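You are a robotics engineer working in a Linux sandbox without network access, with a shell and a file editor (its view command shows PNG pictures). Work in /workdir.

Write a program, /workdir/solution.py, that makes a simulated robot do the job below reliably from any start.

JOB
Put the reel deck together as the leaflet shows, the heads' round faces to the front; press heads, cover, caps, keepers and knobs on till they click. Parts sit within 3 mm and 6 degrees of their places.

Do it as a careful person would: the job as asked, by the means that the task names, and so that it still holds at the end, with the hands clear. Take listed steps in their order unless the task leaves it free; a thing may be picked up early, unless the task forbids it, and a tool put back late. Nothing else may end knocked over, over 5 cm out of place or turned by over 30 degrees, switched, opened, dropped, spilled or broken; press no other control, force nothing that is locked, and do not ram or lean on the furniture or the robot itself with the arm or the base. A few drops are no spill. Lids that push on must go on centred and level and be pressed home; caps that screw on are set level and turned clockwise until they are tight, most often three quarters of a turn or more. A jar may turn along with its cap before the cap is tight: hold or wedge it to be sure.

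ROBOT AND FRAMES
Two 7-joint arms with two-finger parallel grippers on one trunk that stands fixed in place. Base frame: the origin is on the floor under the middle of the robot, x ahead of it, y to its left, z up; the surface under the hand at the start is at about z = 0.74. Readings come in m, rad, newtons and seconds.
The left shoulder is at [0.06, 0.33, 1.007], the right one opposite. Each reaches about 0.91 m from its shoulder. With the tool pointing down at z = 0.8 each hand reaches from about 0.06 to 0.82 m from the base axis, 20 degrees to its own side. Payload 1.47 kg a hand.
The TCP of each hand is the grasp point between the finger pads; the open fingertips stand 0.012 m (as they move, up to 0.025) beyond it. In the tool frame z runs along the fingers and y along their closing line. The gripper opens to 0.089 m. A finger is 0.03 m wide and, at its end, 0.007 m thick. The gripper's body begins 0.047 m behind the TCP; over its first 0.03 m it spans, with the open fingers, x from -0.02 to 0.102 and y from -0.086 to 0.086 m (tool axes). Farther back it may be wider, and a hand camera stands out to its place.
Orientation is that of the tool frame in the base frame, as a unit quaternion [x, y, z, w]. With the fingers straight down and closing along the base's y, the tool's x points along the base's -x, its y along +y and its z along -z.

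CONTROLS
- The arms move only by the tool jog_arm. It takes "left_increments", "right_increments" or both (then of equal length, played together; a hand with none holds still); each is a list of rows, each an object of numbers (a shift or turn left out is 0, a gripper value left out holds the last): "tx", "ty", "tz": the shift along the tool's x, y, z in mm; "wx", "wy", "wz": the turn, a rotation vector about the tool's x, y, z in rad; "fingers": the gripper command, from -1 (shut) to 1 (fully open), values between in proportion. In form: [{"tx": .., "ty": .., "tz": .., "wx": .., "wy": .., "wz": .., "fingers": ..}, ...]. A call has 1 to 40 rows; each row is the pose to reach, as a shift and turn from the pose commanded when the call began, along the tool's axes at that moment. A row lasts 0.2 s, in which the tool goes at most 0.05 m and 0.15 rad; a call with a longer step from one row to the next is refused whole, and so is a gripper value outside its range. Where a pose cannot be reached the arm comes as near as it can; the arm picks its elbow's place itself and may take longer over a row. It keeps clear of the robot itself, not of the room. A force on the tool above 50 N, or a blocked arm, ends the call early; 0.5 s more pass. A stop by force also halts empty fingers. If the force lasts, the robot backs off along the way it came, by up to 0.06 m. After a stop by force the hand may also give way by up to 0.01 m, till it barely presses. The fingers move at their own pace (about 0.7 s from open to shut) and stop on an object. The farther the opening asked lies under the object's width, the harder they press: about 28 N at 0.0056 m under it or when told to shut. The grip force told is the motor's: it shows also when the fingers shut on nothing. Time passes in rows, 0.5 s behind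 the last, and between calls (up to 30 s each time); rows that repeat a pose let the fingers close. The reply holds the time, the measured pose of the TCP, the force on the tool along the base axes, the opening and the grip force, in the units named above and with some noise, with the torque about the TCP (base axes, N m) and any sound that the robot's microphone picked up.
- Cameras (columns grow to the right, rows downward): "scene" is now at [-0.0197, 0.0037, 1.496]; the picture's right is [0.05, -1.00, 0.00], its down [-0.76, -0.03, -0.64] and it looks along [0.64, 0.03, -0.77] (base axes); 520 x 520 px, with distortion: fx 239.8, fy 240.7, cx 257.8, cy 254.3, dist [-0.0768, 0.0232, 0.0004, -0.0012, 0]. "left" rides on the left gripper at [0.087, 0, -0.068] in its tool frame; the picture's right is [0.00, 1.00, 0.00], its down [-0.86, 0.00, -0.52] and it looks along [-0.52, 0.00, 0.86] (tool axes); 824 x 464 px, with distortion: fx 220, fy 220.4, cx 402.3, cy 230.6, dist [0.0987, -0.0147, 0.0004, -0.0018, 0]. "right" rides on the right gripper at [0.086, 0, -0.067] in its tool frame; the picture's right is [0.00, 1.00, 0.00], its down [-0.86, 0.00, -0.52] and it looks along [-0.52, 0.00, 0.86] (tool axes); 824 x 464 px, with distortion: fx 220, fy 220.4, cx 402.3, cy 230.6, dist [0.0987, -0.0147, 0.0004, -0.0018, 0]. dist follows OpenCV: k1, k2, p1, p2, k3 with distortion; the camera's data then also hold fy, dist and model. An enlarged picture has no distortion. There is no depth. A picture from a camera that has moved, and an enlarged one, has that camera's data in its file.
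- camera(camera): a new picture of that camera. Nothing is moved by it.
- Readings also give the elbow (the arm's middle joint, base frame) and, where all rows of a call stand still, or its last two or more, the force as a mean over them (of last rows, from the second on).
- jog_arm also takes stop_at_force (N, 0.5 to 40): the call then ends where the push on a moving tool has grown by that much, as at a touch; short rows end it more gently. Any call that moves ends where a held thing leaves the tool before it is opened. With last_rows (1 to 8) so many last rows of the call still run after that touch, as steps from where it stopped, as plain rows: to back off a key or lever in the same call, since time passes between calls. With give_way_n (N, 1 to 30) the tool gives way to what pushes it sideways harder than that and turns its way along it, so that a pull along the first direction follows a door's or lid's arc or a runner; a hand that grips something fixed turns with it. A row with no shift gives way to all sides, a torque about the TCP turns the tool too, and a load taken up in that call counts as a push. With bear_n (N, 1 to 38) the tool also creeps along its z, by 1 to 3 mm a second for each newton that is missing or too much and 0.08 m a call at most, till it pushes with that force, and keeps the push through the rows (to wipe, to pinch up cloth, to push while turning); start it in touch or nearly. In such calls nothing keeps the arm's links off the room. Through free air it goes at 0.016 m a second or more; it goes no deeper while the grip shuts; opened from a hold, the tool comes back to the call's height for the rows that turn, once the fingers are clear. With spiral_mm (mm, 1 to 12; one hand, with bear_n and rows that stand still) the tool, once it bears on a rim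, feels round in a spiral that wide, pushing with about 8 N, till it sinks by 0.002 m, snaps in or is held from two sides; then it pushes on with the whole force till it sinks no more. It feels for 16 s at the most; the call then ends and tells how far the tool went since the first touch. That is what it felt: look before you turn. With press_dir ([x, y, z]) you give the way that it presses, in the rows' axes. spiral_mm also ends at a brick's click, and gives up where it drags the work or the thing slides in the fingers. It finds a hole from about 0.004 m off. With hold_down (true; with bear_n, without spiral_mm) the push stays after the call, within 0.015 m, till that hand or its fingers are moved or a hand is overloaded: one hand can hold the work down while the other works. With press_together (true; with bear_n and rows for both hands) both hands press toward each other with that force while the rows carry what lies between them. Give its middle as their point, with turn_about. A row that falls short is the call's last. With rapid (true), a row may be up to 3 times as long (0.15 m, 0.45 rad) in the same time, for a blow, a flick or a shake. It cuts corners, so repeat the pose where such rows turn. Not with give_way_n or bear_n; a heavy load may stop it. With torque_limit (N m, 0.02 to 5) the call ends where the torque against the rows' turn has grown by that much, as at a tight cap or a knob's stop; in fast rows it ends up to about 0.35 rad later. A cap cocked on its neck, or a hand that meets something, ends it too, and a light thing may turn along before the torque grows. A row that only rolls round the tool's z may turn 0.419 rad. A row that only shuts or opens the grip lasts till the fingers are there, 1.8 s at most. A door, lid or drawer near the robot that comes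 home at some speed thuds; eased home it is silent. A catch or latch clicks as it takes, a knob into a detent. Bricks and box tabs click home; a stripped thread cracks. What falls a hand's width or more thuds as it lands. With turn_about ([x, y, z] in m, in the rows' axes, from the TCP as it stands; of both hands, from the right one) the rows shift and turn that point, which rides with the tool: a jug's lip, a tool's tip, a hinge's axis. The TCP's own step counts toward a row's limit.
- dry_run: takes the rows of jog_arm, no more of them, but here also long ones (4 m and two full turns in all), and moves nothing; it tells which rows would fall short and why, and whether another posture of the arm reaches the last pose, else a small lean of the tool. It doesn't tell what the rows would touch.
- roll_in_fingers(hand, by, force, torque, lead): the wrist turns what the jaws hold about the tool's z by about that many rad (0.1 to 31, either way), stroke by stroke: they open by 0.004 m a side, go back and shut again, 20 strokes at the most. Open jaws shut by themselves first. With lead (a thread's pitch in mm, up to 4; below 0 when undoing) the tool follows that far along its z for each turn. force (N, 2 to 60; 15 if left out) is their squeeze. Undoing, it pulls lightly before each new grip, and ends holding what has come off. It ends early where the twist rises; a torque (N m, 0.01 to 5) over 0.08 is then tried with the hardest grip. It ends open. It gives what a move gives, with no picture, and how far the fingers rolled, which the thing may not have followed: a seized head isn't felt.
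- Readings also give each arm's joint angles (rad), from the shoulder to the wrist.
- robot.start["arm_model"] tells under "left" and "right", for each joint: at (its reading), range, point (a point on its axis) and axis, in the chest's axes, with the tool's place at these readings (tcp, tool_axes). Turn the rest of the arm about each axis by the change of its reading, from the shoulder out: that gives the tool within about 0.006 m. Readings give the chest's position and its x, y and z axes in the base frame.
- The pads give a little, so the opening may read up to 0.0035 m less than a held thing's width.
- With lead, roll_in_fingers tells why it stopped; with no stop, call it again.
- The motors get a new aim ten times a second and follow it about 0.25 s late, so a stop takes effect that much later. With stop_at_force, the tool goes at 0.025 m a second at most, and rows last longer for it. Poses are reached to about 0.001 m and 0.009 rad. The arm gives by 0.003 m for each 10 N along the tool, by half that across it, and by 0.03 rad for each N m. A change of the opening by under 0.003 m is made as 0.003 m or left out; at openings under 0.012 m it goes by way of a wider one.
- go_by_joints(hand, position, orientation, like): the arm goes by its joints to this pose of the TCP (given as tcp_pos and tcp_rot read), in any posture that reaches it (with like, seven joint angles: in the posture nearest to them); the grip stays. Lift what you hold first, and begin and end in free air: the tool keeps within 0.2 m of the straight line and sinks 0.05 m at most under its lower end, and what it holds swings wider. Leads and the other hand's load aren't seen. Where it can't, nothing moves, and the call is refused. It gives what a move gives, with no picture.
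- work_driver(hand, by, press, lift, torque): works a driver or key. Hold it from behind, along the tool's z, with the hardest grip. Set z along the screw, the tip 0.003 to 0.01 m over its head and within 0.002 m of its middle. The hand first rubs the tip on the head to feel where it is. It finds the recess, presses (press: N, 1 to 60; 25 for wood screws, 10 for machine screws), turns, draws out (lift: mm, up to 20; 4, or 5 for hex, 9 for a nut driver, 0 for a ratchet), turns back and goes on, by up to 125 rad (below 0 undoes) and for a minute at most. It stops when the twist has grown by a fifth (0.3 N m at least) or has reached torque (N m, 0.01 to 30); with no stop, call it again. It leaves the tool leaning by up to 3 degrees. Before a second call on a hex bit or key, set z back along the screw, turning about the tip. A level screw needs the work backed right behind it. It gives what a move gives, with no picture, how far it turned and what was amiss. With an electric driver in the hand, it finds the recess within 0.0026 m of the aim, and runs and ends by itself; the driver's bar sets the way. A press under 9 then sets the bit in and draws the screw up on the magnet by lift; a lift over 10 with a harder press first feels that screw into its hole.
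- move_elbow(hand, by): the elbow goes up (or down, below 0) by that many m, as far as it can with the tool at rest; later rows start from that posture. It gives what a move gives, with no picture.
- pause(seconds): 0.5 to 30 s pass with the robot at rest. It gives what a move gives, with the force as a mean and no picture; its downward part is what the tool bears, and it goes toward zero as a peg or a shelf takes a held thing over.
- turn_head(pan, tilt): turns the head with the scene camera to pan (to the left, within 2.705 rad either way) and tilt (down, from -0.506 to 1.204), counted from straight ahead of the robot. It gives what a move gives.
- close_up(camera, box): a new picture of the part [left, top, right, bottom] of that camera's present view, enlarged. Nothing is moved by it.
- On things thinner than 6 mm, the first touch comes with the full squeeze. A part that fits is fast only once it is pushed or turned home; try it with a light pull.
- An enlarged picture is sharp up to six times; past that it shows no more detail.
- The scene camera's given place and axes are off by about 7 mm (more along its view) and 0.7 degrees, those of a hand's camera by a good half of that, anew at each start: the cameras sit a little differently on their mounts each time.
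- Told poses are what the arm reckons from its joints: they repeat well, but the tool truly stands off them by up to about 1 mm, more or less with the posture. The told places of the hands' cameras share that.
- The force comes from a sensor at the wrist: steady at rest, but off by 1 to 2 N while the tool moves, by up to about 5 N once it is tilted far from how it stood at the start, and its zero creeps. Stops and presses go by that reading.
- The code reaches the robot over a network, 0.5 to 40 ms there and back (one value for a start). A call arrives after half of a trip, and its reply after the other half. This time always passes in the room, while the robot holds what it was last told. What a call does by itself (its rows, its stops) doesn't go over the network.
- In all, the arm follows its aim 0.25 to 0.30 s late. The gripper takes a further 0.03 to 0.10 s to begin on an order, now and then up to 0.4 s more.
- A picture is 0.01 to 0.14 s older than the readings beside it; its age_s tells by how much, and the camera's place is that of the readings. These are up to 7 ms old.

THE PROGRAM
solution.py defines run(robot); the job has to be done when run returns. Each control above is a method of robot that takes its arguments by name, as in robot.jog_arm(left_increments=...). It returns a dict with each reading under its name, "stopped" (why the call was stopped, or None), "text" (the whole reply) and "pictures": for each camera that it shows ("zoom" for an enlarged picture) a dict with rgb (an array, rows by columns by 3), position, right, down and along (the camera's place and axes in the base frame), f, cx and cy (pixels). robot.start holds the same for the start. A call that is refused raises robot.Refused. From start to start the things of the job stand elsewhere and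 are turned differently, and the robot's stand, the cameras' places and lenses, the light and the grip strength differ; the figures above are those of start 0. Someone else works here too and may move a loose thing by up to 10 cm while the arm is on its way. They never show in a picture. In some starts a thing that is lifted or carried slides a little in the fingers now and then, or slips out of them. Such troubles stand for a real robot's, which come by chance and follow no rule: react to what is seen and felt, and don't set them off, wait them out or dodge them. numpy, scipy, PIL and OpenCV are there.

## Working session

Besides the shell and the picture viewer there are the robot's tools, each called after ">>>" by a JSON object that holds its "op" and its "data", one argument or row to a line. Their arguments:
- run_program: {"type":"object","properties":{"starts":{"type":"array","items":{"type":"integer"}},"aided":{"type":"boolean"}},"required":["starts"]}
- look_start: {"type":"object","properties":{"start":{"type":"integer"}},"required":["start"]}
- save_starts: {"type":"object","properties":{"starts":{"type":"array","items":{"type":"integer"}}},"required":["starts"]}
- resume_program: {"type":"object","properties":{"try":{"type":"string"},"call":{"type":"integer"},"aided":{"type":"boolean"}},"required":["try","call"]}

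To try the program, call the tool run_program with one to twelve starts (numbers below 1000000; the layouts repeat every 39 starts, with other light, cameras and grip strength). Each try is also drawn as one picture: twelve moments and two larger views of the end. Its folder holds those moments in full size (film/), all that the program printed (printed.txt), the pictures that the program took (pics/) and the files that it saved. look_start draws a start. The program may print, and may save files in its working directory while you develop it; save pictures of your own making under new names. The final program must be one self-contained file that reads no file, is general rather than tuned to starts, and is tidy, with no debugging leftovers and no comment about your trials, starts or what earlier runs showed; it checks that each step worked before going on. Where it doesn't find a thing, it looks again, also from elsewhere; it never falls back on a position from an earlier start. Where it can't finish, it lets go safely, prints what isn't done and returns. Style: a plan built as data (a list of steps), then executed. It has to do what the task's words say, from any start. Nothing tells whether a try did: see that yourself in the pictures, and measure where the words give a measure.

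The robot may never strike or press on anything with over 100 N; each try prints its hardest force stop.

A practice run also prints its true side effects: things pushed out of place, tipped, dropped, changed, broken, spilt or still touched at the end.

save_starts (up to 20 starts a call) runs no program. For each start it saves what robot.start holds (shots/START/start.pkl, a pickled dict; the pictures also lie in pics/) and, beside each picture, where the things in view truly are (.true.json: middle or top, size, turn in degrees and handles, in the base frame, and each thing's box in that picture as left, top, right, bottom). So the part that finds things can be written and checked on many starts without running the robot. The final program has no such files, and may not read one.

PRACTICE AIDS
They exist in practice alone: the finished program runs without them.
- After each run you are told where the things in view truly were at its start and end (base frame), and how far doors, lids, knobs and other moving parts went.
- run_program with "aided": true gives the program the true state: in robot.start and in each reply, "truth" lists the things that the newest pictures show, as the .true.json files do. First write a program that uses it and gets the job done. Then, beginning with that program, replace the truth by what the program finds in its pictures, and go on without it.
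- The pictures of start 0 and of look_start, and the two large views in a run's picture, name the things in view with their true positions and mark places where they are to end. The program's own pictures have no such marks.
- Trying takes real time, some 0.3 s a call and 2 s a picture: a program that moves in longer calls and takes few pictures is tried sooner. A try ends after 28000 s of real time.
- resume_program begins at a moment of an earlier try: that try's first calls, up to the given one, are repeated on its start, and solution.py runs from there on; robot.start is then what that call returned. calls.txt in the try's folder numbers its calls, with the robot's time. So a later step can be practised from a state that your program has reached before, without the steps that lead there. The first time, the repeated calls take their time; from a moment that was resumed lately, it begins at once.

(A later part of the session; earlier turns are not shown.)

```bash
cd /workdir && cat src/30_parts.py src/40_arm.py
```

```text
# ---------------------------------------------------------------- the kit and the deck

TABLE, TRAY, DECK_TOP = 740., 749., 795.

# width and zone: across and along the part where it is gripped; bore: how far it slides on to its seat.
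Part = namedtuple('Part', 'name shape height width zone bore round clicks')


def head(name, paint):
    outline = [(9, -10), (9, 10), (-3, 10), (-7.55, 5.75), (-9, 0), (-7.55, -5.75), (-3, -10)]
    shape = Shape(prism(oblong(7.4, 11.5), 0, 8.1, 'brass'), prism(outline, 8.1, 23.2, 'metal'),
                  prism(outline, 23.2, 28, paint))
    return Part(name, shape, 28, 20, (8, 28), 8, False, True)


def reel(name, paint):
    shape = Shape(turned([(0, 0), (63.4, 0), (63.4, 0.9), (50, 0.9)], paint),
                  turned([(0, 10.1), (63.4, 10.1), (63.4, 11), (46, 11), (22, 11)], f'any any {paint} any'),
                  turned([(22, 11), (16.9, 11), (16.9, 22.7), (16.5, 23), (4.2, 23), (0, 23)], 'any hub hub hub black'))
    return Part(name, shape, 23, 34, (11, 23), 48, True, False)


ERASE, RECORD, PLAY = head('erase head', 'black'), head('record head', 'red'), head('play head', 'blue')
FULL, EMPTY = reel('full reel', 'brass'), reel('empty reel', 'metal')
COVER = Part('head cover', Shape(prism(oblong(30.6, 139.8), 13, 21.7, 'green', 4), *[
    turned([(0, 0), (3.2, 0), (6.4, 0), (6.4, 13), (0, 13)], 'black green green green', (0, y)) for y in (-62, 62)]),
    22, 32, (13, 22), 12, False, True)
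PINCH = Part('pinch roller', Shape(turned(
    [(0, 0), (3.2, 0), (6.6, 0), (13.4, 0), (14, 0.6), (14, 13.4), (13.4, 14), (6.6, 14), (3.2, 14), (0, 14)],
    'black brass black black black black black brass black')), 14, 28, (1, 13), 23, True, False)
GUIDE = Part('guide roller', Shape(turned(
    [(0, 0), (3.2, 0), (10.5, 0), (11, 0.5), (11, 2), (9.4, 3.3), (9.4, 10.7), (11, 12), (11, 13.5), (10.5, 14),
     (3.2, 14), (0, 14)], 'black ' + 'metal ' * 9 + 'black')), 14, 22, (1, 13), 23, True, False)
CAP = Part('roller cap', Shape(turned(
    [(0, 0), (3.2, 0), (7.5, 0), (7.5, 7.9), (7.05, 11.6), (6.15, 12.5), (0, 12.5)], 'any' + ' white' * 5)),
    12.5, 15, (0, 10), 9, True, True)
PLATTER = Part('reel platter', Shape(turned(
    [(0, 0), (4.2, 0), (25.4, 0), (26, 0.6), (26, 10.2), (25.3, 11), (24.6, 11), (24.6, 12), (4.2, 12), (0, 12)],
    'any metal metal metal metal metal black black any')), 12, 52, (1, 10), 48, True, False)
KEEPER = Part('reel keeper', Shape(turned(
    [(0, 0), (4.2, 0), (11, 0), (11, 11.9), (9.1, 17.8), (8, 19), (0, 19)], 'any' + ' orange' * 5)),
    19, 22, (0, 13), 13, True, True)
KNOB = Part('black knob', Shape(turned(
    [(0, 0), (3.2, 0), (11.5, 0), (11.5, 10.6), (10.7, 17.5), (9.5, 18.8), (8.55, 19), (0, 19)],
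    'black ' * 6 + 'metal')), 19, 23, (0, 13), 12, True, True)
KIT = (ERASE, RECORD, PLAY, COVER, PINCH, GUIDE, CAP, PLATTER, FULL, EMPTY, KEEPER, KNOB)
HEADS, REELS, REVERSIBLE = (ERASE, RECORD, PLAY), (FULL, EMPTY), (PINCH, GUIDE)


def post(at, radius, height, base, base_height, paint):
    nose = 0.35 * radius
    return [turned([(0, 0), (base, 0), (base, base_height), (0, base_height)], paint, at),
            turned([(0, base_height), (radius, base_height), (radius, height - nose), (radius - nose, height),
                    (0, height)], 'metal', at)]


def bare_deck():
    """The deck about the middle of its plate; x runs to its back and y to its left."""
    solids = [prism(oblong(215, 292.7), 0, 0, 'white', 4), *post((-82, -88), 3, 35, 6, 12, 'brass'),
              turned([(0, 0), (3, 0), (3, 25.4), (2.4, 26), (0, 26)], 'metal', (-63, -88))]
    for y, paint in ((36, 'black'), (0, 'red'), (-36, 'blue')):
        solids += [prism(oblong(5.85, 20.75, (-73.5, y)), 0, 0, paint),
                   prism(oblong(17.7, 20.7, (-57, y)), 0, 8.7, 'black'),
                   prism(oblong(8.8, 12.75, (-57, y)), 8.7, 8.7, 'any')]
    for side in (1, -1):
        solids += [*post((43, 75 * side), 4, 50, 9, 2, 'brass'), *post((-44, 124 * side), 3, 35, 6, 12, 'brass'),
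                   *post((-57, 62 * side), 3, 30, 6, 18, 'metal'),
                   turned([(0, 3), (3, 3), (3, 14), (2, 15), (0, 15)], 'metal', (-89, 124 * side))]
    return Shape(*solids)


DECK = bare_deck()
LEAFLET = Shape(prism(oblong(306, 408, (153, 0)), -1, 0, 'white', 16))
CASE = Shape(prism(oblong(220, 300), TABLE - DECK_TOP, -1.5, 'green', 8), prism(oblong(215, 292.7), -1.5, 0, 'white', 8))

# seat: where the part's foot ends, on the deck; entry: the height at which it meets its pin or socket.
Step = namedtuple('Step', 'part seat entry')
PLAN = [
    Step(ERASE, (-57, 36, 0.7), 8.7), Step(RECORD, (-57, 0, 0.7), 8.7), Step(PLAY, (-57, -36, 0.7), 8.7),
    Step(COVER, (-57, 0, 19.4), 30),
    Step(PINCH, (-82, -88, 12.3), 35), Step(GUIDE, (-44, 124, 12.3), 35), Step(GUIDE, (-44, -124, 12.3), 35),
    Step(CAP, (-82, -88, 26.8), 35), Step(CAP, (-44, 124, 26.8), 35), Step(CAP, (-44, -124, 26.8), 35),
    Step(PLATTER, (43, 75, 1.8), 50), Step(PLATTER, (43, -75, 1.8), 50),
    Step(FULL, (43, 75, 14), 50), Step(EMPTY, (43, -75, 14), 50),
    Step(KEEPER, (43, 75, 38), 50), Step(KEEPER, (43, -75, 38), 50),
    Step(KNOB, (-89, 124, 3.2), 15), Step(KNOB, (-89, -124, 3.2), 15),
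]


# ---------------------------------------------------------------- the robot

def fingertip(width):
    """How far the fingertips stand beyond the TCP at an opening."""
    return np.sqrt(55 ** 2 - (width / 2 - 8.9) ** 2) - 30


def fingers(width):
    tip = fingertip(width)
    return Shape(*[solid for side in (1, -1) for solid in (
        prism(oblong(30.6, 6.6, (0, side * (width / 2 + 3.3))), tip - 40, tip, 'black', 3),
        prism(oblong(18, 6, (0, side * (width / 2 + 9.3))), tip - 40, tip - 8.5, 'black', 3))])


class Chain:
    """Forward and inverse kinematics of one arm, for many poses at once."""
    LEVER = 300.

    def __init__(self, model, chest):
        self.at = np.array(model['at'])
        self.low, self.high = np.array(model['range']).T
        self.point = apply(chest, 1000 * np.array(model['point']))
        self.axis = unit(np.array(model['axis'])) @ chest[:3, :3].T
        self.tcp = apply(chest, 1000 * np.array(model['tcp']))
        self.frame = chest[:3, :3] @ Rotation.from_matrix(np.array(model['tool_axes']).T).as_matrix()
        self.cross = np.array([np.cross(np.eye(3), a) for a in self.axis])

    def forward(self, q):
        """The tool's poses, and the joints' places and axes."""
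        R, t = np.tile(np.eye(3), (len(q), 1, 1)), np.zeros((len(q), 3))
        points, axes = np.zeros((2, len(q), 7, 3))
        for j, K in enumerate(self.cross):
            points[:, j], axes[:, j] = R @ self.point[j] + t, R @ self.axis[j]
            a = (q[:, j] - self.at[j])[:, None, None]
            R = R @ (np.eye(3) + np.sin(a) * K + (1 - np.cos(a)) * (K @ K))
            t = points[:, j] - R @ self.point[j]
        T = np.tile(np.eye(4), (len(q), 1, 1))
        T[:, :3, :3], T[:, :3, 3] = R @ self.frame, R @ self.tcp + t
        return T, points, axes

    def error(self, goals, T):
        twist = Rotation.from_matrix(goals[:, :3, :3] @ T[:, :3, :3].transpose(0, 2, 1))
        return np.c_[(goals - T)[:, :3, 3] / self.LEVER, twist.as_rotvec()]

    def refine(self, goals, q, steps=30):
        """Joint angles near q that reach the goals, and by how much they miss them."""
        q = np.array(np.broadcast_to(q, (len(goals), 7)))
        for i in range(steps):
            T, points, axes = self.forward(q)
            J = np.concatenate([np.cross(axes, T[:, None, :3, 3] - points) / self.LEVER, axes], 2)
            pull = -q * [0, 0, 0.25, 0, 0.04, 0, 0]
            pull += 0.5 * (np.maximum(self.low + 0.3 - q, 0) - np.maximum(q - self.high + 0.3, 0))
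            pull *= i < steps - 5
            rest = self.error(goals, T) - (pull[:, None] @ J)[:, 0]
            dq = pull + (J @ np.linalg.solve(J.transpose(0, 2, 1) @ J + 3e-3 * np.eye(6), rest[..., None]))[..., 0]
            dq /= np.maximum(1, np.abs(dq).max(1, keepdims=True) / 0.4)
            q = np.clip(q + dq, self.low + 0.03, self.high - 0.03)
        return q, self.LEVER * np.linalg.norm(self.error(goals, self.forward(q)[0]), axis=1)

    def strain(self, q, miss):
        """How awkward a posture is: a stretched or swung elbow, a joint near its stop, a straight wrist."""
        room, swung, bent = np.minimum(q - self.low, self.high - q).min(1), np.abs(q[:, 2]), q[:, 3]
        cost = 0.6 * swung + 0.15 * np.abs(q[:, 4]) + 2 * np.maximum(0.35 - np.abs(q[:, 5]), 0)
        cost += 4 * np.maximum(0.45 - room, 0) + 3 * np.maximum(1 - bent, 0)
        cost += 15 * (np.maximum(0.15 - room, 0) + np.maximum(0.65 - bent, 0) + np.maximum(swung - 1.1, 0))
        return np.where((miss < 0.5) & (bent > 0.45), cost, np.inf)

    def solve(self, goals):
        """The easiest posture for each goal, and its strain (infinite when out of reach)."""
        goals = np.reshape(goals, (-1, 4, 4))
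        wrist = goals[:, :3, 3] - 150 * goals[:, :3, 2] - self.point[0]
        found = []
        for bend in (1.1, -0.5):
            q = np.tile([0, 0.3, 0, 1.7, 0, bend, 0], (len(goals), 1))
            q[:, 0] = np.arctan2(wrist[:, 1], wrist[:, 0]) * np.sign(self.axis[0, 2])
            T, _, axes = self.forward(q)
            a, b = T[:, :3, 2], goals[:, :3, 2]
            x = T[:, :3, 0] - (a + b) * ((T[:, :3, 0] * b).sum(1) / (1.001 + (a * b).sum(1)))[:, None]
            roll = np.arctan2((np.cross(x, goals[:, :3, 0]) * b).sum(1), (x * goals[:, :3, 0]).sum(1))
            q[:, 6] = roll * np.sign((axes[:, 6] * a).sum(1))
            q, miss = self.refine(goals, q)
            found.append((q, self.strain(q, miss)))
        (first, one), (second, other) = found
        return np.where((one <= other)[:, None], first, second), np.minimum(one, other)


class Camera:
    """Takes enlarged pictures; `fix` is the camera's true pose in its told one."""

    def __init__(self, rig, name):
        self.rig, self.name, self.fix = rig, name, np.eye(4)
        self.lens = rig.robot.start['pictures'].get(name) or rig.robot.camera(camera=name)['pictures'][name]
        self.size = np.array(self.lens['rgb'].shape[1::-1])
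        self.white = (200, 200, 200)

    @staticmethod
    def told(shot):
        T = shift(*1000 * np.array(shot['position']))
        T[:3, :3] = Rotation.from_matrix(np.c_[shot['right'], shot['down'], shot['along']]).as_matrix()
        return T

    def take(self, told, points):
        """A picture just wide enough for the points, from a camera told to be at a pose."""
        lens, local = self.lens, apply(inv(told @ self.fix), points)
        local[:, 2] = np.maximum(local[:, 2], 0.4 * np.linalg.norm(local[:, :2], axis=1))
        K = np.array([[lens['f'], 0, lens['cx']], [0, lens.get('fy', lens['f']), lens['cy']], [0, 0, 1]])
        uv = cv2.projectPoints(local, np.zeros(3), np.zeros(3), K, np.array(lens.get('dist', [0] * 5), float))[0][:, 0]
        uv = np.clip(uv, 0, self.size)
        half = self.size / 2 * np.clip((np.ptp(uv, axis=0) / self.size).max(), 1 / 6, 0.9)
        middle = np.clip((uv.min(0) + uv.max(0)) / 2, half, self.size - half)
        box = [int(round(v)) for v in (*middle - half, *middle + half)]
        shot = self.rig.call('close_up', camera=self.name, box=box)['pictures']['zoom']
        picture = Picture(shot['rgb'], shot['f'], (shot['cx'], shot['cy']), self.told(shot) @ self.fix, self.white)
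        picture.told, picture.camera = self.told(shot), self
        return picture


class Setback(Exception):
    """Something didn't go as planned."""


class Arm:
    """One arm with its gripper and its camera; `deck` is where this arm finds the deck."""

    def __init__(self, rig, side):
        self.rig, self.side, self.sign = rig, side, 1 if side == 'left' else -1
        chest = shift(*1000 * np.array(rig.state['chest position']))
        chest[:3, :3] = np.array(rig.state['chest axes']).T
        self.chain = Chain(rig.state['arm_model'][side], chest)
        self.camera = Camera(rig, side)
        self.mount = inv(self.pose) @ Camera.told(self.camera.lens)
        self.home, self.aim, self.deck = placed(tool(0), [300, 550 * self.sign, 1050]), self.pose, None

    def reading(self, name):
        return np.array(self.rig.state[f'{self.side}_{name}'], float)

    @property
    def pose(self):
        T = shift(*1000 * self.reading('tcp_pos'))
        T[:3, :3] = Rotation.from_quat(self.reading('tcp_rot')).as_matrix()
        return T

    @property
    def joints(self):
        return self.reading('joint angles')

    @property
    def width(self):
        return 1000 * float(self.reading('width'))

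    @property
    def parked(self):
        return apart(self.pose, self.home)[0] < 20

    def ease(self, goals, relief):
        """The strain of each goal; infinite where the arm gets there only just, or with its wrist too low."""
        q, strain = self.chain.solve(goals)
        wrist = self.chain.forward(q)[1][:, 5, None] + around((0, 0, 0), 60)
        return np.where((strain < 2.5) & (wrist[..., 2] > relief.at(wrist)).all(1), strain, np.inf)

    def is_at(self, goal, tolerance=1.5):
        return max(apart(self.pose, goal)) < tolerance

    def command(self, control, goal, **arguments):
        """Orders a move and keeps track of the pose commanded; tells why the move was stopped, if it was."""
        stopped = self.rig.call(control, **arguments)['stopped']
        self.aim = goal if self.is_at(goal, 3) and not stopped and 'bear_n' not in arguments else self.pose
        return stopped

    def jog(self, *path, step=45., rest=0, width=None, **options):
        """Moves straight from pose to pose; tells whether a force stopped it."""
        poses = [self.aim]
        for goal in path:
            far, turned_by = apart(poses[-1], goal)
            poses += between(poses[-1], goal, int(max(1, np.ceil(far / step), np.ceil(turned_by / 7.5))))
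        poses = (poses[1:] or poses) + poses[-1:] * rest
        for some in np.array_split(poses, 1 + len(poses) // 40):
            rows = [dict(zip(('tx', 'ty', 'tz', 'wx', 'wy', 'wz'), np.r_[T[:3, 3], np.radians(turn_of(T))].tolist()))
                    for T in inv(self.aim) @ some]
            if width is not None:
                rows[0]['fingers'] = float(np.clip(width / 44.45 - 1, -1, 1))
            stopped = self.command('jog_arm', some[-1], **{f'{self.side}_increments': rows}, **options)
            if stopped and not options:
                raise Setback(stopped)
            if stopped:
                return True
        return False

    def reach(self, goal):
        """Moves to a pose, and corrects till it is reached closely."""
        for _ in range(3):
            self.jog(goal, rest=1)
            if self.is_at(goal, 0.9):
                return
            self.aim = self.pose
        if not self.is_at(goal, 2.5):
            raise Setback(f'the {self.side} hand does not get to its place')

    def feel_to(self, goal, force, step=1.5):
        """Moves slowly to a pose; tells whether it touched something on the way."""
        start, way = self.aim, unit((goal - self.aim)[:3, 3])
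        touched = self.jog(goal, step=step, rest=1, stop_at_force=force)
        if touched:
            self.aim = shift(*way * (way @ (self.pose - start)[:3, 3])) @ start
        return touched

    def sink(self, depth):
        """Goes down by some depth or till it rests on something, and slips sideways off what is in the way."""
        level = self.aim[2, 3] - depth
        while self.aim[2, 3] > level + 0.5 and self.feel_to(shift(z=level - self.aim[2, 3]) @ self.aim, 4):
            height = self.pose[2, 3]
            self.press(9, give_way_n=2)
            if self.pose[2, 3] > height - 0.7:
                return

    def press(self, force, **options):
        """Bears straight down."""
        self.jog(rest=4, bear_n=force, press_dir=(-self.aim[2, :3]).tolist(), **options)

    def swing_to(self, joints, legs=1):
        """Goes by the joints to a posture; in more and shorter legs where the robot finds no way."""
        for posture in np.linspace(self.joints, joints, legs + 1)[1:]:
            goal = self.chain.forward(posture[None])[0][0]
            try:
                stopped = self.command('go_by_joints', goal, hand=self.side, like=posture.tolist(),
                                       position=(goal[:3, 3] / 1000).tolist(),
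                                       orientation=Rotation.from_matrix(goal[:3, :3]).as_quat().tolist())
            except Setback:
                if legs > 3:
                    raise
                return self.swing_to(joints, legs + 1)
            if stopped:
                raise Setback(stopped)

    def look(self, points):
        self.jog()
        picture = self.camera.take(self.pose @ self.mount, points)
        picture.hand = picture.told @ inv(self.mount)
        picture.hidden_by = picture.own = [(fingers(self.width), picture.hand)]
        return picture

    def facing(self, point, distance, axes):
        """The tool's pose with these axes from which its camera sees a point well clear of the fingers."""
        eye = self.mount @ self.camera.fix @ turn(x=10) @ shift(z=distance)
        return placed(axes, point - axes[:3, :3] @ eye[:3, 3])


class Rig:
    """The robot, with its latest readings and the number of clicks that it has heard."""

    def __init__(self, robot):
        self.robot, self.state, self.clicks = robot, dict(robot.start), 0
        self.arms = [Arm(self, side) for side in ('left', 'right')]
        self.scene = Camera(self, 'scene')

    def call(self, control, **arguments):
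        try:
            reply = getattr(self.robot, control)(**arguments)
        except self.robot.Refused as refusal:
            raise Setback(f'{control} was refused: {refusal}') from refusal
        self.state.update(reply)
        self.clicks += any(line.startswith('heard') and ('snap' in line or 'click' in line)
                           for line in reply['text'].splitlines())
        return reply
```

```bash
cd /workdir && cat src/50_bench.py src/60_plan.py
```

```text
# ---------------------------------------------------------------- finding parts in pictures

class Thing:
    """A part at a pose, and how well the pictures bore that out."""

    def __init__(self, part, pose, score=1.):
        self.part, self.pose, self.score = part, pose, score

    @property
    def middle(self):
        return apply(self.pose, UP * self.part.height / 2)

    @property
    def tilt(self):
        return min(angle(self.pose[:3, 2], UP * side) for side in ((1, -1) if self.part in REVERSIBLE else (1,)))

    def lookalikes(self):
        """The thing itself, and turned in the ways that are easily taken for it."""
        part = self.part
        turns = [turn(z=a) for a in (90, 180, 270)] if part in HEADS else [turn(x=180)] if part in (CAP, KEEPER, KNOB) else []
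        return [self] + [Thing(part, self.pose @ shift(z=part.height / 2) @ T @ shift(z=-part.height / 2)) for T in turns]

    def overlaps(self, other):
        return np.linalg.norm((self.middle - other.middle)[:2]) < 0.4 * (self.part.width + other.part.width)


def rests(part):
    """The ways in which a part may stand, lean or lie, as turns."""
    if part.round:
        tilts = (0, 12) if part in REELS else (0, 15, 180) if part is PLATTER else (0, 30, 90, 150, 180)
        return [turn(z=a) @ turn(y=tilt) for tilt in tilts for a in range(0, 360, {0: 360, 90: 20}.get(tilt % 180, 45))]
    if part is COVER:
        return [turn(z=a) @ turn(y=tilt) for tilt in (0, 55, -55) for a in range(0, 180, 10 if tilt else 5)]
    return [turn(z=a) @ down for down in (np.eye(4), turn(y=-90), turn(y=90), turn(x=90), turn(x=-90), turn(x=180))
            for a in range(0, 360, 15)]


def set_on(part, axes, point):
    """The pose with these axes whose middle is over a point and whose lowest spot is level with it."""
    middle = axes[:3, 2] * part.height / 2
    return placed(axes, point - [middle[0], middle[1], (part.shape.skin @ axes[2, :3]).min()])


def blobs(picture, part, scale):
    """Pixels at which a patch of the part's paints and size shows, the clearest first."""
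    share = picture.paints({'hub'} if part in REELS else set(part.shape.paint) - {'any', 'brass'})
    sigma = 0.33 * scale * (60 if part is COVER else part.width)
    stands_out = cv2.GaussianBlur(share, (0, 0), sigma) - cv2.GaussianBlur(share, (0, 0), 2 * sigma)
    peak = stands_out == cv2.dilate(stands_out, np.ones((2 * int(sigma) + 3,) * 2, np.uint8))
    v, u = np.nonzero(peak & (stands_out > 0.1))
    return np.c_[u, v][np.argsort(-stands_out[v, u])]


def agreement(picture, part, pose):
    """How well a picture shows the part at a pose: its edges and paints, in the open, with no more of them around."""
    picture, shape = picture.coarse(pose[:3, 3], 0.4), part.shape
    points = apply(pose, shape.point[shape.seen_edges(apply(inv(pose), picture.pose[:3, 3]))])
    corners = cv2.convexHull(np.float32(picture.project(points)))[:, 0]
    hull = np.concatenate([corners + t * (np.roll(corners, 1, 0) - corners) for t in (0, 0.33, 0.67)])
    ring = hull + unit(hull - hull.mean(0)) * 3.5 * picture.scale(pose[:3, 3])
    paints, counts = np.unique(shape.paint[shape.paint != 'any'], return_counts=True)
    spill = 0 if part in REELS else picture.at(picture.paint(paints[counts.argmax()]), ring).mean()
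    return picture.match(shape, pose, samples=300)[0] * (1 - 0.4 * spill) * (0.7 + 0.3 * picture.shows(points).mean())


def rated(pictures, part, pose):
    thing = Thing(part, pose, np.mean([agreement(picture, part, pose) for picture in pictures]))
    thing.score *= 1 if thing.tilt < 10 else 0.96
    return thing


def examine(picture, part, point, keep=4, spread_up=0.1):
    """The likeliest ways in which the part rests near a point of the ground, as far as one picture tells."""
    grain = 2.5 if part.shape.radius > 40 else 1.
    offsets = grid(30 if part is COVER else 5 + 0.15 * part.width, 1.4 * grain)
    poses = [set_on(part, axes, point) for axes in rests(part)]
    found = [fit_pose([picture], part.shape, pose, np.array([2, 1.5, 1, 0.7]) * grain, (3, 3, spread_up, 12, 12, 12))[0]
             for score, pose in search(picture.coarse(point, grain), part.shape, poses, offsets, keep) if score > 0.35]
    return sorted((rated([picture], part, pose) for pose in found), key=lambda thing: -thing.score)


def plate_colour(pictures, deck):
    spots = apply(deck, grid(95, 10))
    return np.median(np.concatenate([p.read(p.rgb, spots[p.shows(spots)]) for p in pictures]), axis=0)


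def find_deck(picture):
    """The deck's pose in a wide picture of the table, or None."""
    pixels = picture.rgb.reshape(-1, 3)
    picture.white = np.float32(np.median(pixels[pixels.min(1) >= np.percentile(pixels.min(1), 90)], axis=0))
    middle = np.array([650, 0, DECK_TOP])
    poses = [shift(*middle) @ turn(z=a) for a in range(0, 180, 4)]
    _, case = search(picture.coarse(middle, 5), CASE, poses, grid(240, 6))[0]
    case, _ = fit_pose([picture], CASE, case, (8, 6, 4, 3, 2), (10, 10, 0.1, 0.1, 0.1, 5))
    ways = [fit_pose([picture], DECK, case @ turn(z=a), (4, 3, 2, 2), (5, 5, 0.1, 0.1, 0.1, 2))[0] for a in (0, 180)]
    scores = [picture.match(DECK, pose, samples=600)[0] for pose in ways]
    return ways[np.argmax(scores)] if max(scores) > 0.42 else None


# ---------------------------------------------------------------- the bench

class Relief:
    """Heights over the table, on a grid."""
    CELL, CORNER, SIZE = 1.5, np.float32([150, -900]), (640, 1200)

    def __init__(self, z=TABLE):
        self.z = np.full(self.SIZE, z, np.float32)

    def cells(self, points):
        return np.clip((points[..., :2] - self.CORNER) / self.CELL + 0.5, 0, np.float32(self.SIZE) - 1).astype(np.int32)

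    def points(self, mask, z):
        return np.c_[np.argwhere(mask) * self.CELL + self.CORNER, np.full(np.count_nonzero(mask), z)]

    def at(self, points):
        cells = self.cells(points)
        return self.z[cells[..., 0], cells[..., 1]]

    def add(self, points):
        """Raises the ground under the hull of the points to the highest of them."""
        cells = self.cells(points)
        (a, b), (c, d) = cells.min(0), cells.max(0) + 1
        block = np.zeros((c - a, d - b), np.float32)
        hull = cv2.convexHull((cells - (a, b))[:, ::-1].astype(np.int32))
        cv2.fillConvexPoly(block, hull, float(points[:, 2].max()))
        self.z[a:c, b:d] = np.maximum(self.z[a:c, b:d], block)
        return self

    def grown(self, margin):
        size = 2 * int(round(margin / self.CELL)) + 1
        return Relief(cv2.dilate(self.z, cv2.getStructuringElement(cv2.MORPH_ELLIPSE, (size, size))))

    def under(self, poses, points):
        """For each pose, how far the lowest of the points that ride on it stays over the ground."""
        poses, points = np.float32(poses), np.float32(points)
        return np.concatenate([np.zeros(0)] + [
            (world[..., 2] - self.at(world)).min(1) for some in np.array_split(poses, 1 + len(poses) // 500)
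            for world in [points @ some[:, :3, :3].transpose(0, 2, 1) + some[:, None, :3, 3]]])


def level_patch(length, width, at):
    """The cells of an oblong on the table."""
    return Relief(0).add(np.c_[oblong(length, width, at[:2]), np.ones(4)]).z > 0


class Bench:
    """What is known of the table: the deck, the trays, the leaflet, and the loose and the mounted parts."""
    FRONT, BACK, SIDE = -212, 300, 600

    def __init__(self, deck):
        self.deck, self.loose, self.done, self.doubted = deck, [], [], []
        self.ground, self.rails = Relief(), Relief()
        self.middle = np.r_[deck[:2, 3] - [30, 0], TRAY]
        self.leaflet = shift(*self.middle + [205, 0, TABLE - TRAY]) @ turn(y=-74)
        self.tiles = self.middle + [(x, y, 0) for y in (430, 160, -160, -430) for x in (-85, 150)]

    def mounted(self, deck):
        return [(step.part.shape, deck @ shift(*step.seat)) for step in self.done]

    def known(self, but=None):
        """The deck and all parts but one, as (shape, pose)."""
        return ([(CASE, self.deck), (DECK, self.deck)] + self.mounted(self.deck)
                + [(thing.part.shape, thing.pose) for thing in self.loose if thing is not but])

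    def relief(self, but=None):
        relief = Relief(np.maximum(self.ground.z, self.rails.z))
        for shape, pose in self.known(but):
            for solid in shape.solids:
                relief.add(apply(pose, solid))
        for rise in range(0, 306, 25):
            edge = apply(self.leaflet, [(rise, -204, 8), (rise, 204, 8)])
            relief.add(np.r_[edge, edge + [200, 0, 25]])
        return relief

    def on_deck(self, points):
        return (np.abs(apply(inv(self.deck), points)[..., :2]) < (110, 150)).all(-1)

    def floor(self, points):
        """The height of the table, tray or plate under points."""
        return np.where(self.on_deck(points), DECK_TOP, self.ground.at(points))

    def painted(self, picture, paint, mask, z):
        """In which cells of a mask a paint shows at a height, and which cells the picture shows at all."""
        points = self.ground.points(mask, z)
        there, seen = np.zeros((2, *Relief.SIZE), np.uint8)
        seen[mask] = picture.shows(points)
        there[mask] = picture.read(picture.paint(paint), points) > 0.5
        return cv2.morphologyEx(there & seen, cv2.MORPH_OPEN, np.ones((3, 3))), seen > 0

    def find_furniture(self, wide, pictures):
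        """Enters the trays by their red mats, and the leaflet that stands behind them."""
        mats = np.max([self.painted(picture, 'mat', level_patch(240, 280, tile), TRAY)[0]
                       for picture, tile in zip(pictures, self.tiles)], axis=0)
        _, label, stats, _ = cv2.connectedComponentsWithStats(mats)
        self.ground, trays = Relief(), []
        for k in 1 + np.argsort(-stats[1:, cv2.CC_STAT_AREA])[:2]:
            middle, size, slant = cv2.minAreaRect(np.float32(self.ground.points(label == k, 0)[:, :2]))
            trays.append(np.c_[cv2.boxPoints((middle, np.add(size, 12), slant)), [TRAY] * 4])
            self.ground.add(trays[-1])
        if len(trays) == 2:
            self.middle = np.mean(trays, axis=(0, 1))
        foot = self.middle + [205, 0, TABLE - TRAY]
        poses = [shift(*foot) @ turn(z=a) @ turn(y=-74) for a in range(-6, 7, 2)]
        rough = wide.behind([(CASE, self.deck)], foot, 400).coarse(foot, 3)
        _, self.leaflet = search(rough, LEAFLET, poses, grid(70, 3) * [0.15, 1, 0])[0]

    def find_rails(self, picture, centre, size):
        """Enters the wooden rails that a picture shows on the trays."""
        inside = (cv2.erode(self.ground.z, np.ones((19, 19))) > TABLE) & level_patch(size, size, centre)
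        there, seen = self.painted(picture.behind(self.known(), centre, size), 'wood', inside, TRAY + 10)
        self.rails.z[seen] = np.where(there[seen], TRAY + 10, TABLE)

    def spots(self, picture, part, centre, radius, known):
        """Points of the ground near a centre on which the part may lie, by the patches of its paints."""
        rough = picture.behind(known, centre, radius).coarse(centre, 1.5)
        pixels, rise = blobs(rough, part, rough.scale(centre))[:40], 0.6 * part.height
        points = rough.on_level(pixels, DECK_TOP + rise)
        for level in (TRAY, TABLE):
            afloat = self.floor(points) < points[:, 2] - rise - 1
            points[afloat] = rough.on_level(pixels[afloat], level + rise)
        x, y, _ = (points - self.middle).T
        along, across, off = apply(inv(self.leaflet), points).T
        on_table = (x > self.FRONT) & (x < self.BACK) & (np.abs(y) < self.SIDE) & ((np.abs(across) > 208) | (off > 6))
        near = np.linalg.norm((points - centre)[:, :2], axis=1) < radius
        return points[near & on_table & rough.shows(points)] - UP * rise

    def survey(self, pictures, centres, wanted):
        """Finds the wanted parts anew in pictures around these centres: the large ones first, then the small."""
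        self.loose = []
        for large in (True, False):
            parts = [part for part in wanted if (part.shape.radius > 25) == large]
            known, finds = self.known(), []
            for k, picture in enumerate(pictures):
                for part in (part for part in KIT if part in parts):
                    points = self.spots(picture, part, centres[k], 230, known)
                    far = np.linalg.norm(points[:, None, :2] - centres[:, :2], axis=2)
                    for point in points[far[:, k] < far.min(1) + 20][:10]:
                        finds += examine(picture.behind(known, point, part.shape.radius), part, point, 3)[:1]
            self.loose += self.assign(finds, parts)

    def assign(self, finds, parts):
        """Shares the finds out among the parts, at most one to a place."""
        for thing in finds:
            thing.score -= 0.1 * self.on_deck(thing.middle)
            thing.score -= 0.15 * sum(other.part is thing.part and other.overlaps(thing) for other in self.doubted)
        places = []
        for thing in sorted(finds, key=lambda thing: -thing.score):
            place = next((place for place in places if place[0].overlaps(thing)), None)
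            if place:
                place.append(thing)
            else:
                places.append([thing])
        table = [[next((thing for thing in place if thing.part is part), None) for part in parts] for place in places]
        gain = [max(thing.score - 0.38, 0) if thing else 0 for row in table for thing in row]
        gain = np.reshape(gain, (len(places), len(parts)))
        return [table[i][j] for i, j in zip(*linear_sum_assignment(gain, maximize=True)) if gain[i, j] > 0]

    def recognise(self, picture, thing, radius):
        """The likeliest poses of a loose part in a close picture of where it was thought to be."""
        part, known = thing.part, self.known(but=thing)
        points = [np.r_[thing.middle[:2], self.floor(thing.middle)]]
        points += list(self.spots(picture, part, thing.middle, radius, known)[:3])
        finds = [find for point in points
                 for find in examine(picture.behind(known, point, part.shape.radius), part, point, 6, 4)]
        finds.sort(key=lambda find: 0.001 * np.linalg.norm(find.middle - thing.middle) - find.score)
        return [find for find in finds if find.overlaps(finds[0])][:6]

    def refine(self, pictures, thing, guesses):
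        """The best of the guesses at a loose part, once fitted to all the pictures."""
        part, finds = thing.part, []
        for picture in pictures:
            picture.behind(self.known(but=thing), guesses[0].middle, part.shape.radius)
        for guess in guesses[0].lookalikes() + guesses[1:]:
            pose, _ = fit_pose(pictures, part.shape, guess.pose, (3, 2, 1.5, 1, 0.6, 0.4, 0.4), (4, 4, 5, 12, 12, 12))
            finds.append(rated(pictures, part, pose))
        return max(finds, key=lambda find: find.score)

    def on_flat(self, thing):
        """Whether there is no step in the ground under a thing or right beside it."""
        return np.ptp(self.floor(thing.middle + grid(thing.part.shape.radius + 3, 3))) == 0

    def levelled(self, thing):
        """The thing set square on the ground, if it nearly is so."""
        part, pose = thing.part, thing.pose
        axis = np.abs(pose[2, :3]).argmax() if part in HEADS else 2
        upright = UP * np.sign(pose[2, axis])
        if angle(pose[:3, axis], upright) < (7 if self.on_flat(thing) else 2.5):
            pose = placed(swing(pose[:3, axis], upright) @ pose, thing.middle) @ shift(z=-part.height / 2)
        afloat = apply(pose, part.shape.skin)[:, 2].min() - self.floor(thing.middle)
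        if -3 < afloat < (0 if part in HEADS and thing.tilt < 45 else 3):
            pose = shift(z=-afloat) @ pose
        return Thing(part, pose, thing.score)

    def update_near(self, picture, thing, radius):
        """Enters more exactly what a close picture shows around a thing."""
        for other in self.loose:
            if other is not thing and picture.shows(other.middle[None], 30)[0]:
                picture.behind(self.known(but=other), other.middle, other.part.shape.radius)
                finds = examine(picture, other.part, np.r_[other.middle[:2], self.floor(other.middle)], 3, 2)
                if finds and finds[0].score > 0.55:
                    other.pose = self.levelled(finds[0]).pose
        self.find_rails(picture, thing.middle, 2 * radius)


# ---------------------------------------------------------------- planning how to hold and move a part

GAP = 3.

# hold: the tool in the part's frame; start, end: the part's poses; lift: how far over its end it is let go.
Move = namedtuple('Move', 'arm hold start end lift mounts cost')


def box_points(low, high):
    x, y, z = (np.linspace(a, b, 2 + int((b - a) / 14)) for a, b in zip(low, high))
    points = np.stack(np.meshgrid(x, y, z), -1).reshape(-1, 3)
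    return points[((points == low) | (points == high)).any(1)]


@cache
def hand_points(width):
    """Points on the fingers, as they close in on something that wide, and on the rest of the hand."""
    tip, side = fingertip(width), width / 2 + GAP
    knuckle = 50 + 0.81 * side

    def plate(half, end, ys):
        rim = [(x, end) for x in np.linspace(-half, half, 9)] + [(x, end - d) for x in (half, -half) for d in range(4, 40, 4)]
        return [(x, y, z) for x, z in rim for y in ys]

    finger = plate(15.3, tip, (side - GAP + 1, side + 2.5, side + 6.6)) + plate(9, tip - 8.5, (side + 9.5, side + 12.3))
    finger += [(x, side + 12 + t * (knuckle - side - 12), tip - 22 - t * (tip + 16))
               for x in (-9, 0, 9) for t in np.linspace(0, 1, 12)]
    body = [box_points((-25, -knuckle, -70), (33, knuckle, -46)), box_points((33, -13, -97), (105, 13, -63)),
            box_points((-57, -20, -118), (-30, 20, -79))]
    body += [[(45 * np.cos(a), 45 * np.sin(a), z) for a in np.arange(10) * np.pi / 5] for z in range(-240, -80, 30)]
    return np.r_[finger, np.multiply(finger, (1, -1, 1))], np.concatenate(body)


@cache
def holds(part):
    """The ways to hold a part: the tool's poses in its frame, their tilts, and how weak each hold is."""
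    tip, (low, high), found = fingertip(part.width), part.zone, []
    faces = {0: (0,)} if part.round else {90: (-12, 0, 12)} if part is COVER else {0: (-3, 9), 180: (-3, 9), 90: (0,), 270: (0,)}
    for yaw, across in faces.items():
        contact = np.array([(u, 0, z) if yaw % 180 == 0 else (0, u, z) for u in across for z in np.arange(low, high + 0.1, 0.5)])
        for tilt in range(-30, 31, 10) if part.shape.radius > 40 else range(-180, 180, 10):
            axes = placed(tool(yaw, tilt), UP * (low + high) / 2)
            x, _, z = apply(inv(axes), contact).T
            for side in (0,) if part is COVER else (0, 4, -4, 8, -8, 11, -11, 14, -14):
                for depth in np.arange(-6, min(12.5, z.max() + 4), 1.5):
                    covered = contact[(np.abs(x - side) < 14.3) & (z < depth - 1)]
                    pose = axes @ shift(side, 0, depth - tip)
                    length = np.ptp(covered[:, 2]) if len(covered) else 0
                    corners = apply(pose, [(15.3, 0, tip), (-15.3, 0, tip)])
                    if length >= 3.5 and (part not in REELS or corners[:, 2].min() > 13):
                        found.append((pose, tilt, 7 / length + 0.03 * abs(side) + 0.15 * (yaw % 180 > 0)))
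    return tuple(map(np.array, zip(*found)))


def likenesses(part):
    """The turns after which a part looks and fits the same."""
    spins = [turn(z=a) for a in range(0, 360, 15 if part.round else 180 if part is COVER else 360)]
    flips = [shift(z=part.height) @ turn(x=180) @ spin for spin in spins if part in REVERSIBLE]
    return np.array(spins + flips)


class Planner:
    """Chooses arm, hold and way for a loose part, by way of stops on the table where it has to be turned over."""
    STOP = 3.

    def __init__(self, bench, arms, thing, shake=0.):
        self.bench, self.arms, self.thing, self.part, self.shake = bench, arms, thing, thing.part, shake
        self.holds, self.tilts, self.weakness = holds(self.part)
        self.relief = bench.relief(but=thing)
        self.tight, self.soft, self.wide = (self.relief.grown(margin) for margin in (1.5, 5, 11))

    def strains(self, hands):
        """For each arm, how hard it is to bring the hand to each pose."""
        if not len(hands):
            return np.zeros((len(self.arms), 0))
        keys = np.rint(np.c_[hands[:, :3, 3] / 30, hands[:, :3, 0] * 9, hands[:, :3, 2] * 9])
        _, first, which = np.unique(keys, axis=0, return_index=True, return_inverse=True)
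        return np.array([arm.ease(hands[first], self.wide)[which.ravel()] for arm in self.arms])

    def costs(self, poses, slack=0.):
        """The cost of each hold at each pose of the part, by arm, and the lift (up to slack) that clears the hand."""
        finger, body = hand_points(self.part.width)
        upward = np.einsum('pk,hkj->phj', poses[:, 2, :3], self.holds[:, :3, :3])
        i, h = np.nonzero((upward[..., 2] < -0.45) & (np.abs(upward[..., 1]) < (0.05 if slack else 0.55)))
        hands, need = poses[i] @ self.holds[h], np.zeros(len(i))
        for relief, points, margin in ((self.tight, finger[:27:8], 1), (self.wide, body, 5), (self.tight, finger, 1)):
            need = np.maximum(need, margin - relief.under(hands, points))
            i, h, hands, need = (values[need <= slack] for values in (i, h, hands, need))
        hands[:, 2, 3] += need
        cramped = (np.clip(2 - self.soft.under(hands, finger), 0, 4) * 0.35
                   + np.clip(20 - self.wide.under(hands, body), 0, 15) * 0.05)
        askew = 0.4 * (1 + hands[:, 2, 2]) + 4 * np.abs(hands[:, 2, 1])
        cost, lift = np.full((len(self.arms), len(poses), len(self.holds)), np.inf), np.zeros(upward.shape[:2])
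        whim = self.shake * (np.random.rand(len(poses))[i] + np.random.rand(36)[self.tilts[h] // 10])
        cost[:, i, h], lift[i, h] = cramped + askew + 0.3 * need + whim + self.strains(hands), need
        return cost, lift

    def free_spots(self):
        """Roomy spots on flat ground: one before the deck, and one on the part's side of it."""
        bench = self.bench
        flat = (self.relief.z == bench.ground.z) & (bench.ground.grown(3).z == bench.ground.z)
        flat &= level_patch(330, 960, bench.middle - [35, 0, 0])
        room = cv2.distanceTransform(np.uint8(flat), cv2.DIST_L2, 5)[flat] * Relief.CELL
        points = bench.ground.points(flat, 0)
        points[:, 2] = bench.ground.z[flat]
        side = bench.middle[1] + 300 * np.sign(self.thing.middle[1] - bench.middle[1])
        return [points[np.argmax(np.minimum(room, 70) - 0.1 * np.abs(points[:, 1] - y) - 0.02 * points[:, 0])]
                for y in (bench.middle[1], side)]

    def stops(self):
        """Poses in which the part may rest at a stop, which of them are alike, and the ways to leave it in each."""
        part, resting, leaving = self.part, [], []
        leans = (0, 90, -90) if part.round or part in HEADS and self.thing.tilt > 45 else (0,)
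        for spot in self.free_spots():
            for lean, a in product(leans, range(0, 360, 30)):
                for short in (0, 10, -10, 20, -20) if part.round and part.width < 30 else (0,):
                    leaving.append((set_on(part, turn(z=a) @ turn(y=lean + short), spot), len(resting), 0.04 * abs(short)))
                resting.append(set_on(part, turn(z=a) @ turn(y=lean), spot))
        resting = np.array(resting)
        keys = np.rint(np.c_[resting[:, :3, 3], resting[:, :3, 2] * 20, resting[:, :3, 0] * 20 * (not part.round)])
        return resting, np.unique(keys, axis=0, return_inverse=True)[1].ravel(), tuple(map(np.array, zip(*leaving)))

    def best(self, step):
        """The best next move for a step, or None."""
        part, start = self.part, self.thing.pose
        if part.round:
            start = start @ turn(z=heading(start[2, :3]))
        starts, seats = start @ likenesses(part), self.bench.deck @ shift(*step.seat) @ likenesses(part)
        pick, _ = self.costs(starts)
        first = pick.min(1) + self.weakness + [[0.8 * arm.parked] for arm in self.arms]
        ends = seats
        put, lift = self.costs(seats, 0. if part.clicks else min(step.entry - step.seat[2] - part.height / 2, 14.))
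        onward = mount = put + 0.015 * np.abs(self.tilts) + 0.25 * np.maximum(np.abs(self.tilts - 5) - 30, 0)
        doubt = 0 if self.thing.tilt < 1 else self.STOP * (0.5 if part.shape.radius > 25 else 2)
        if (first + mount.min(1)).min() + doubt > 2 * self.STOP:
            resting, alike, (leaving, target, shortfall) = self.stops()
            again = self.costs(resting)[0] + self.weakness
            leave, raised = self.costs(leaving, 4. if part.round else 0.2)
            ends, lift = np.r_[seats, leaving], np.r_[lift, raised]
            for _ in range(2):
                rest = (again + onward.min(1)[:, None]).min((0, 2))
                rest = np.array([rest[alike == kind].min() for kind in alike])
                onward = np.concatenate([mount, leave + (self.STOP + shortfall + rest[target])[:, None]], 1)
        onward[:, :len(seats)] += doubt
        total = first + onward.min(1)
        a, h = np.unravel_index(total.argmin(), total.shape)
        end = onward[a, :, h].argmin()
        if np.isfinite(total[a, h]):
            return Move(self.arms[a], self.holds[h], starts[pick[a, :, h].argmin()], ends[end], lift[end, h],
                        end < len(seats), total[a, h])
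```

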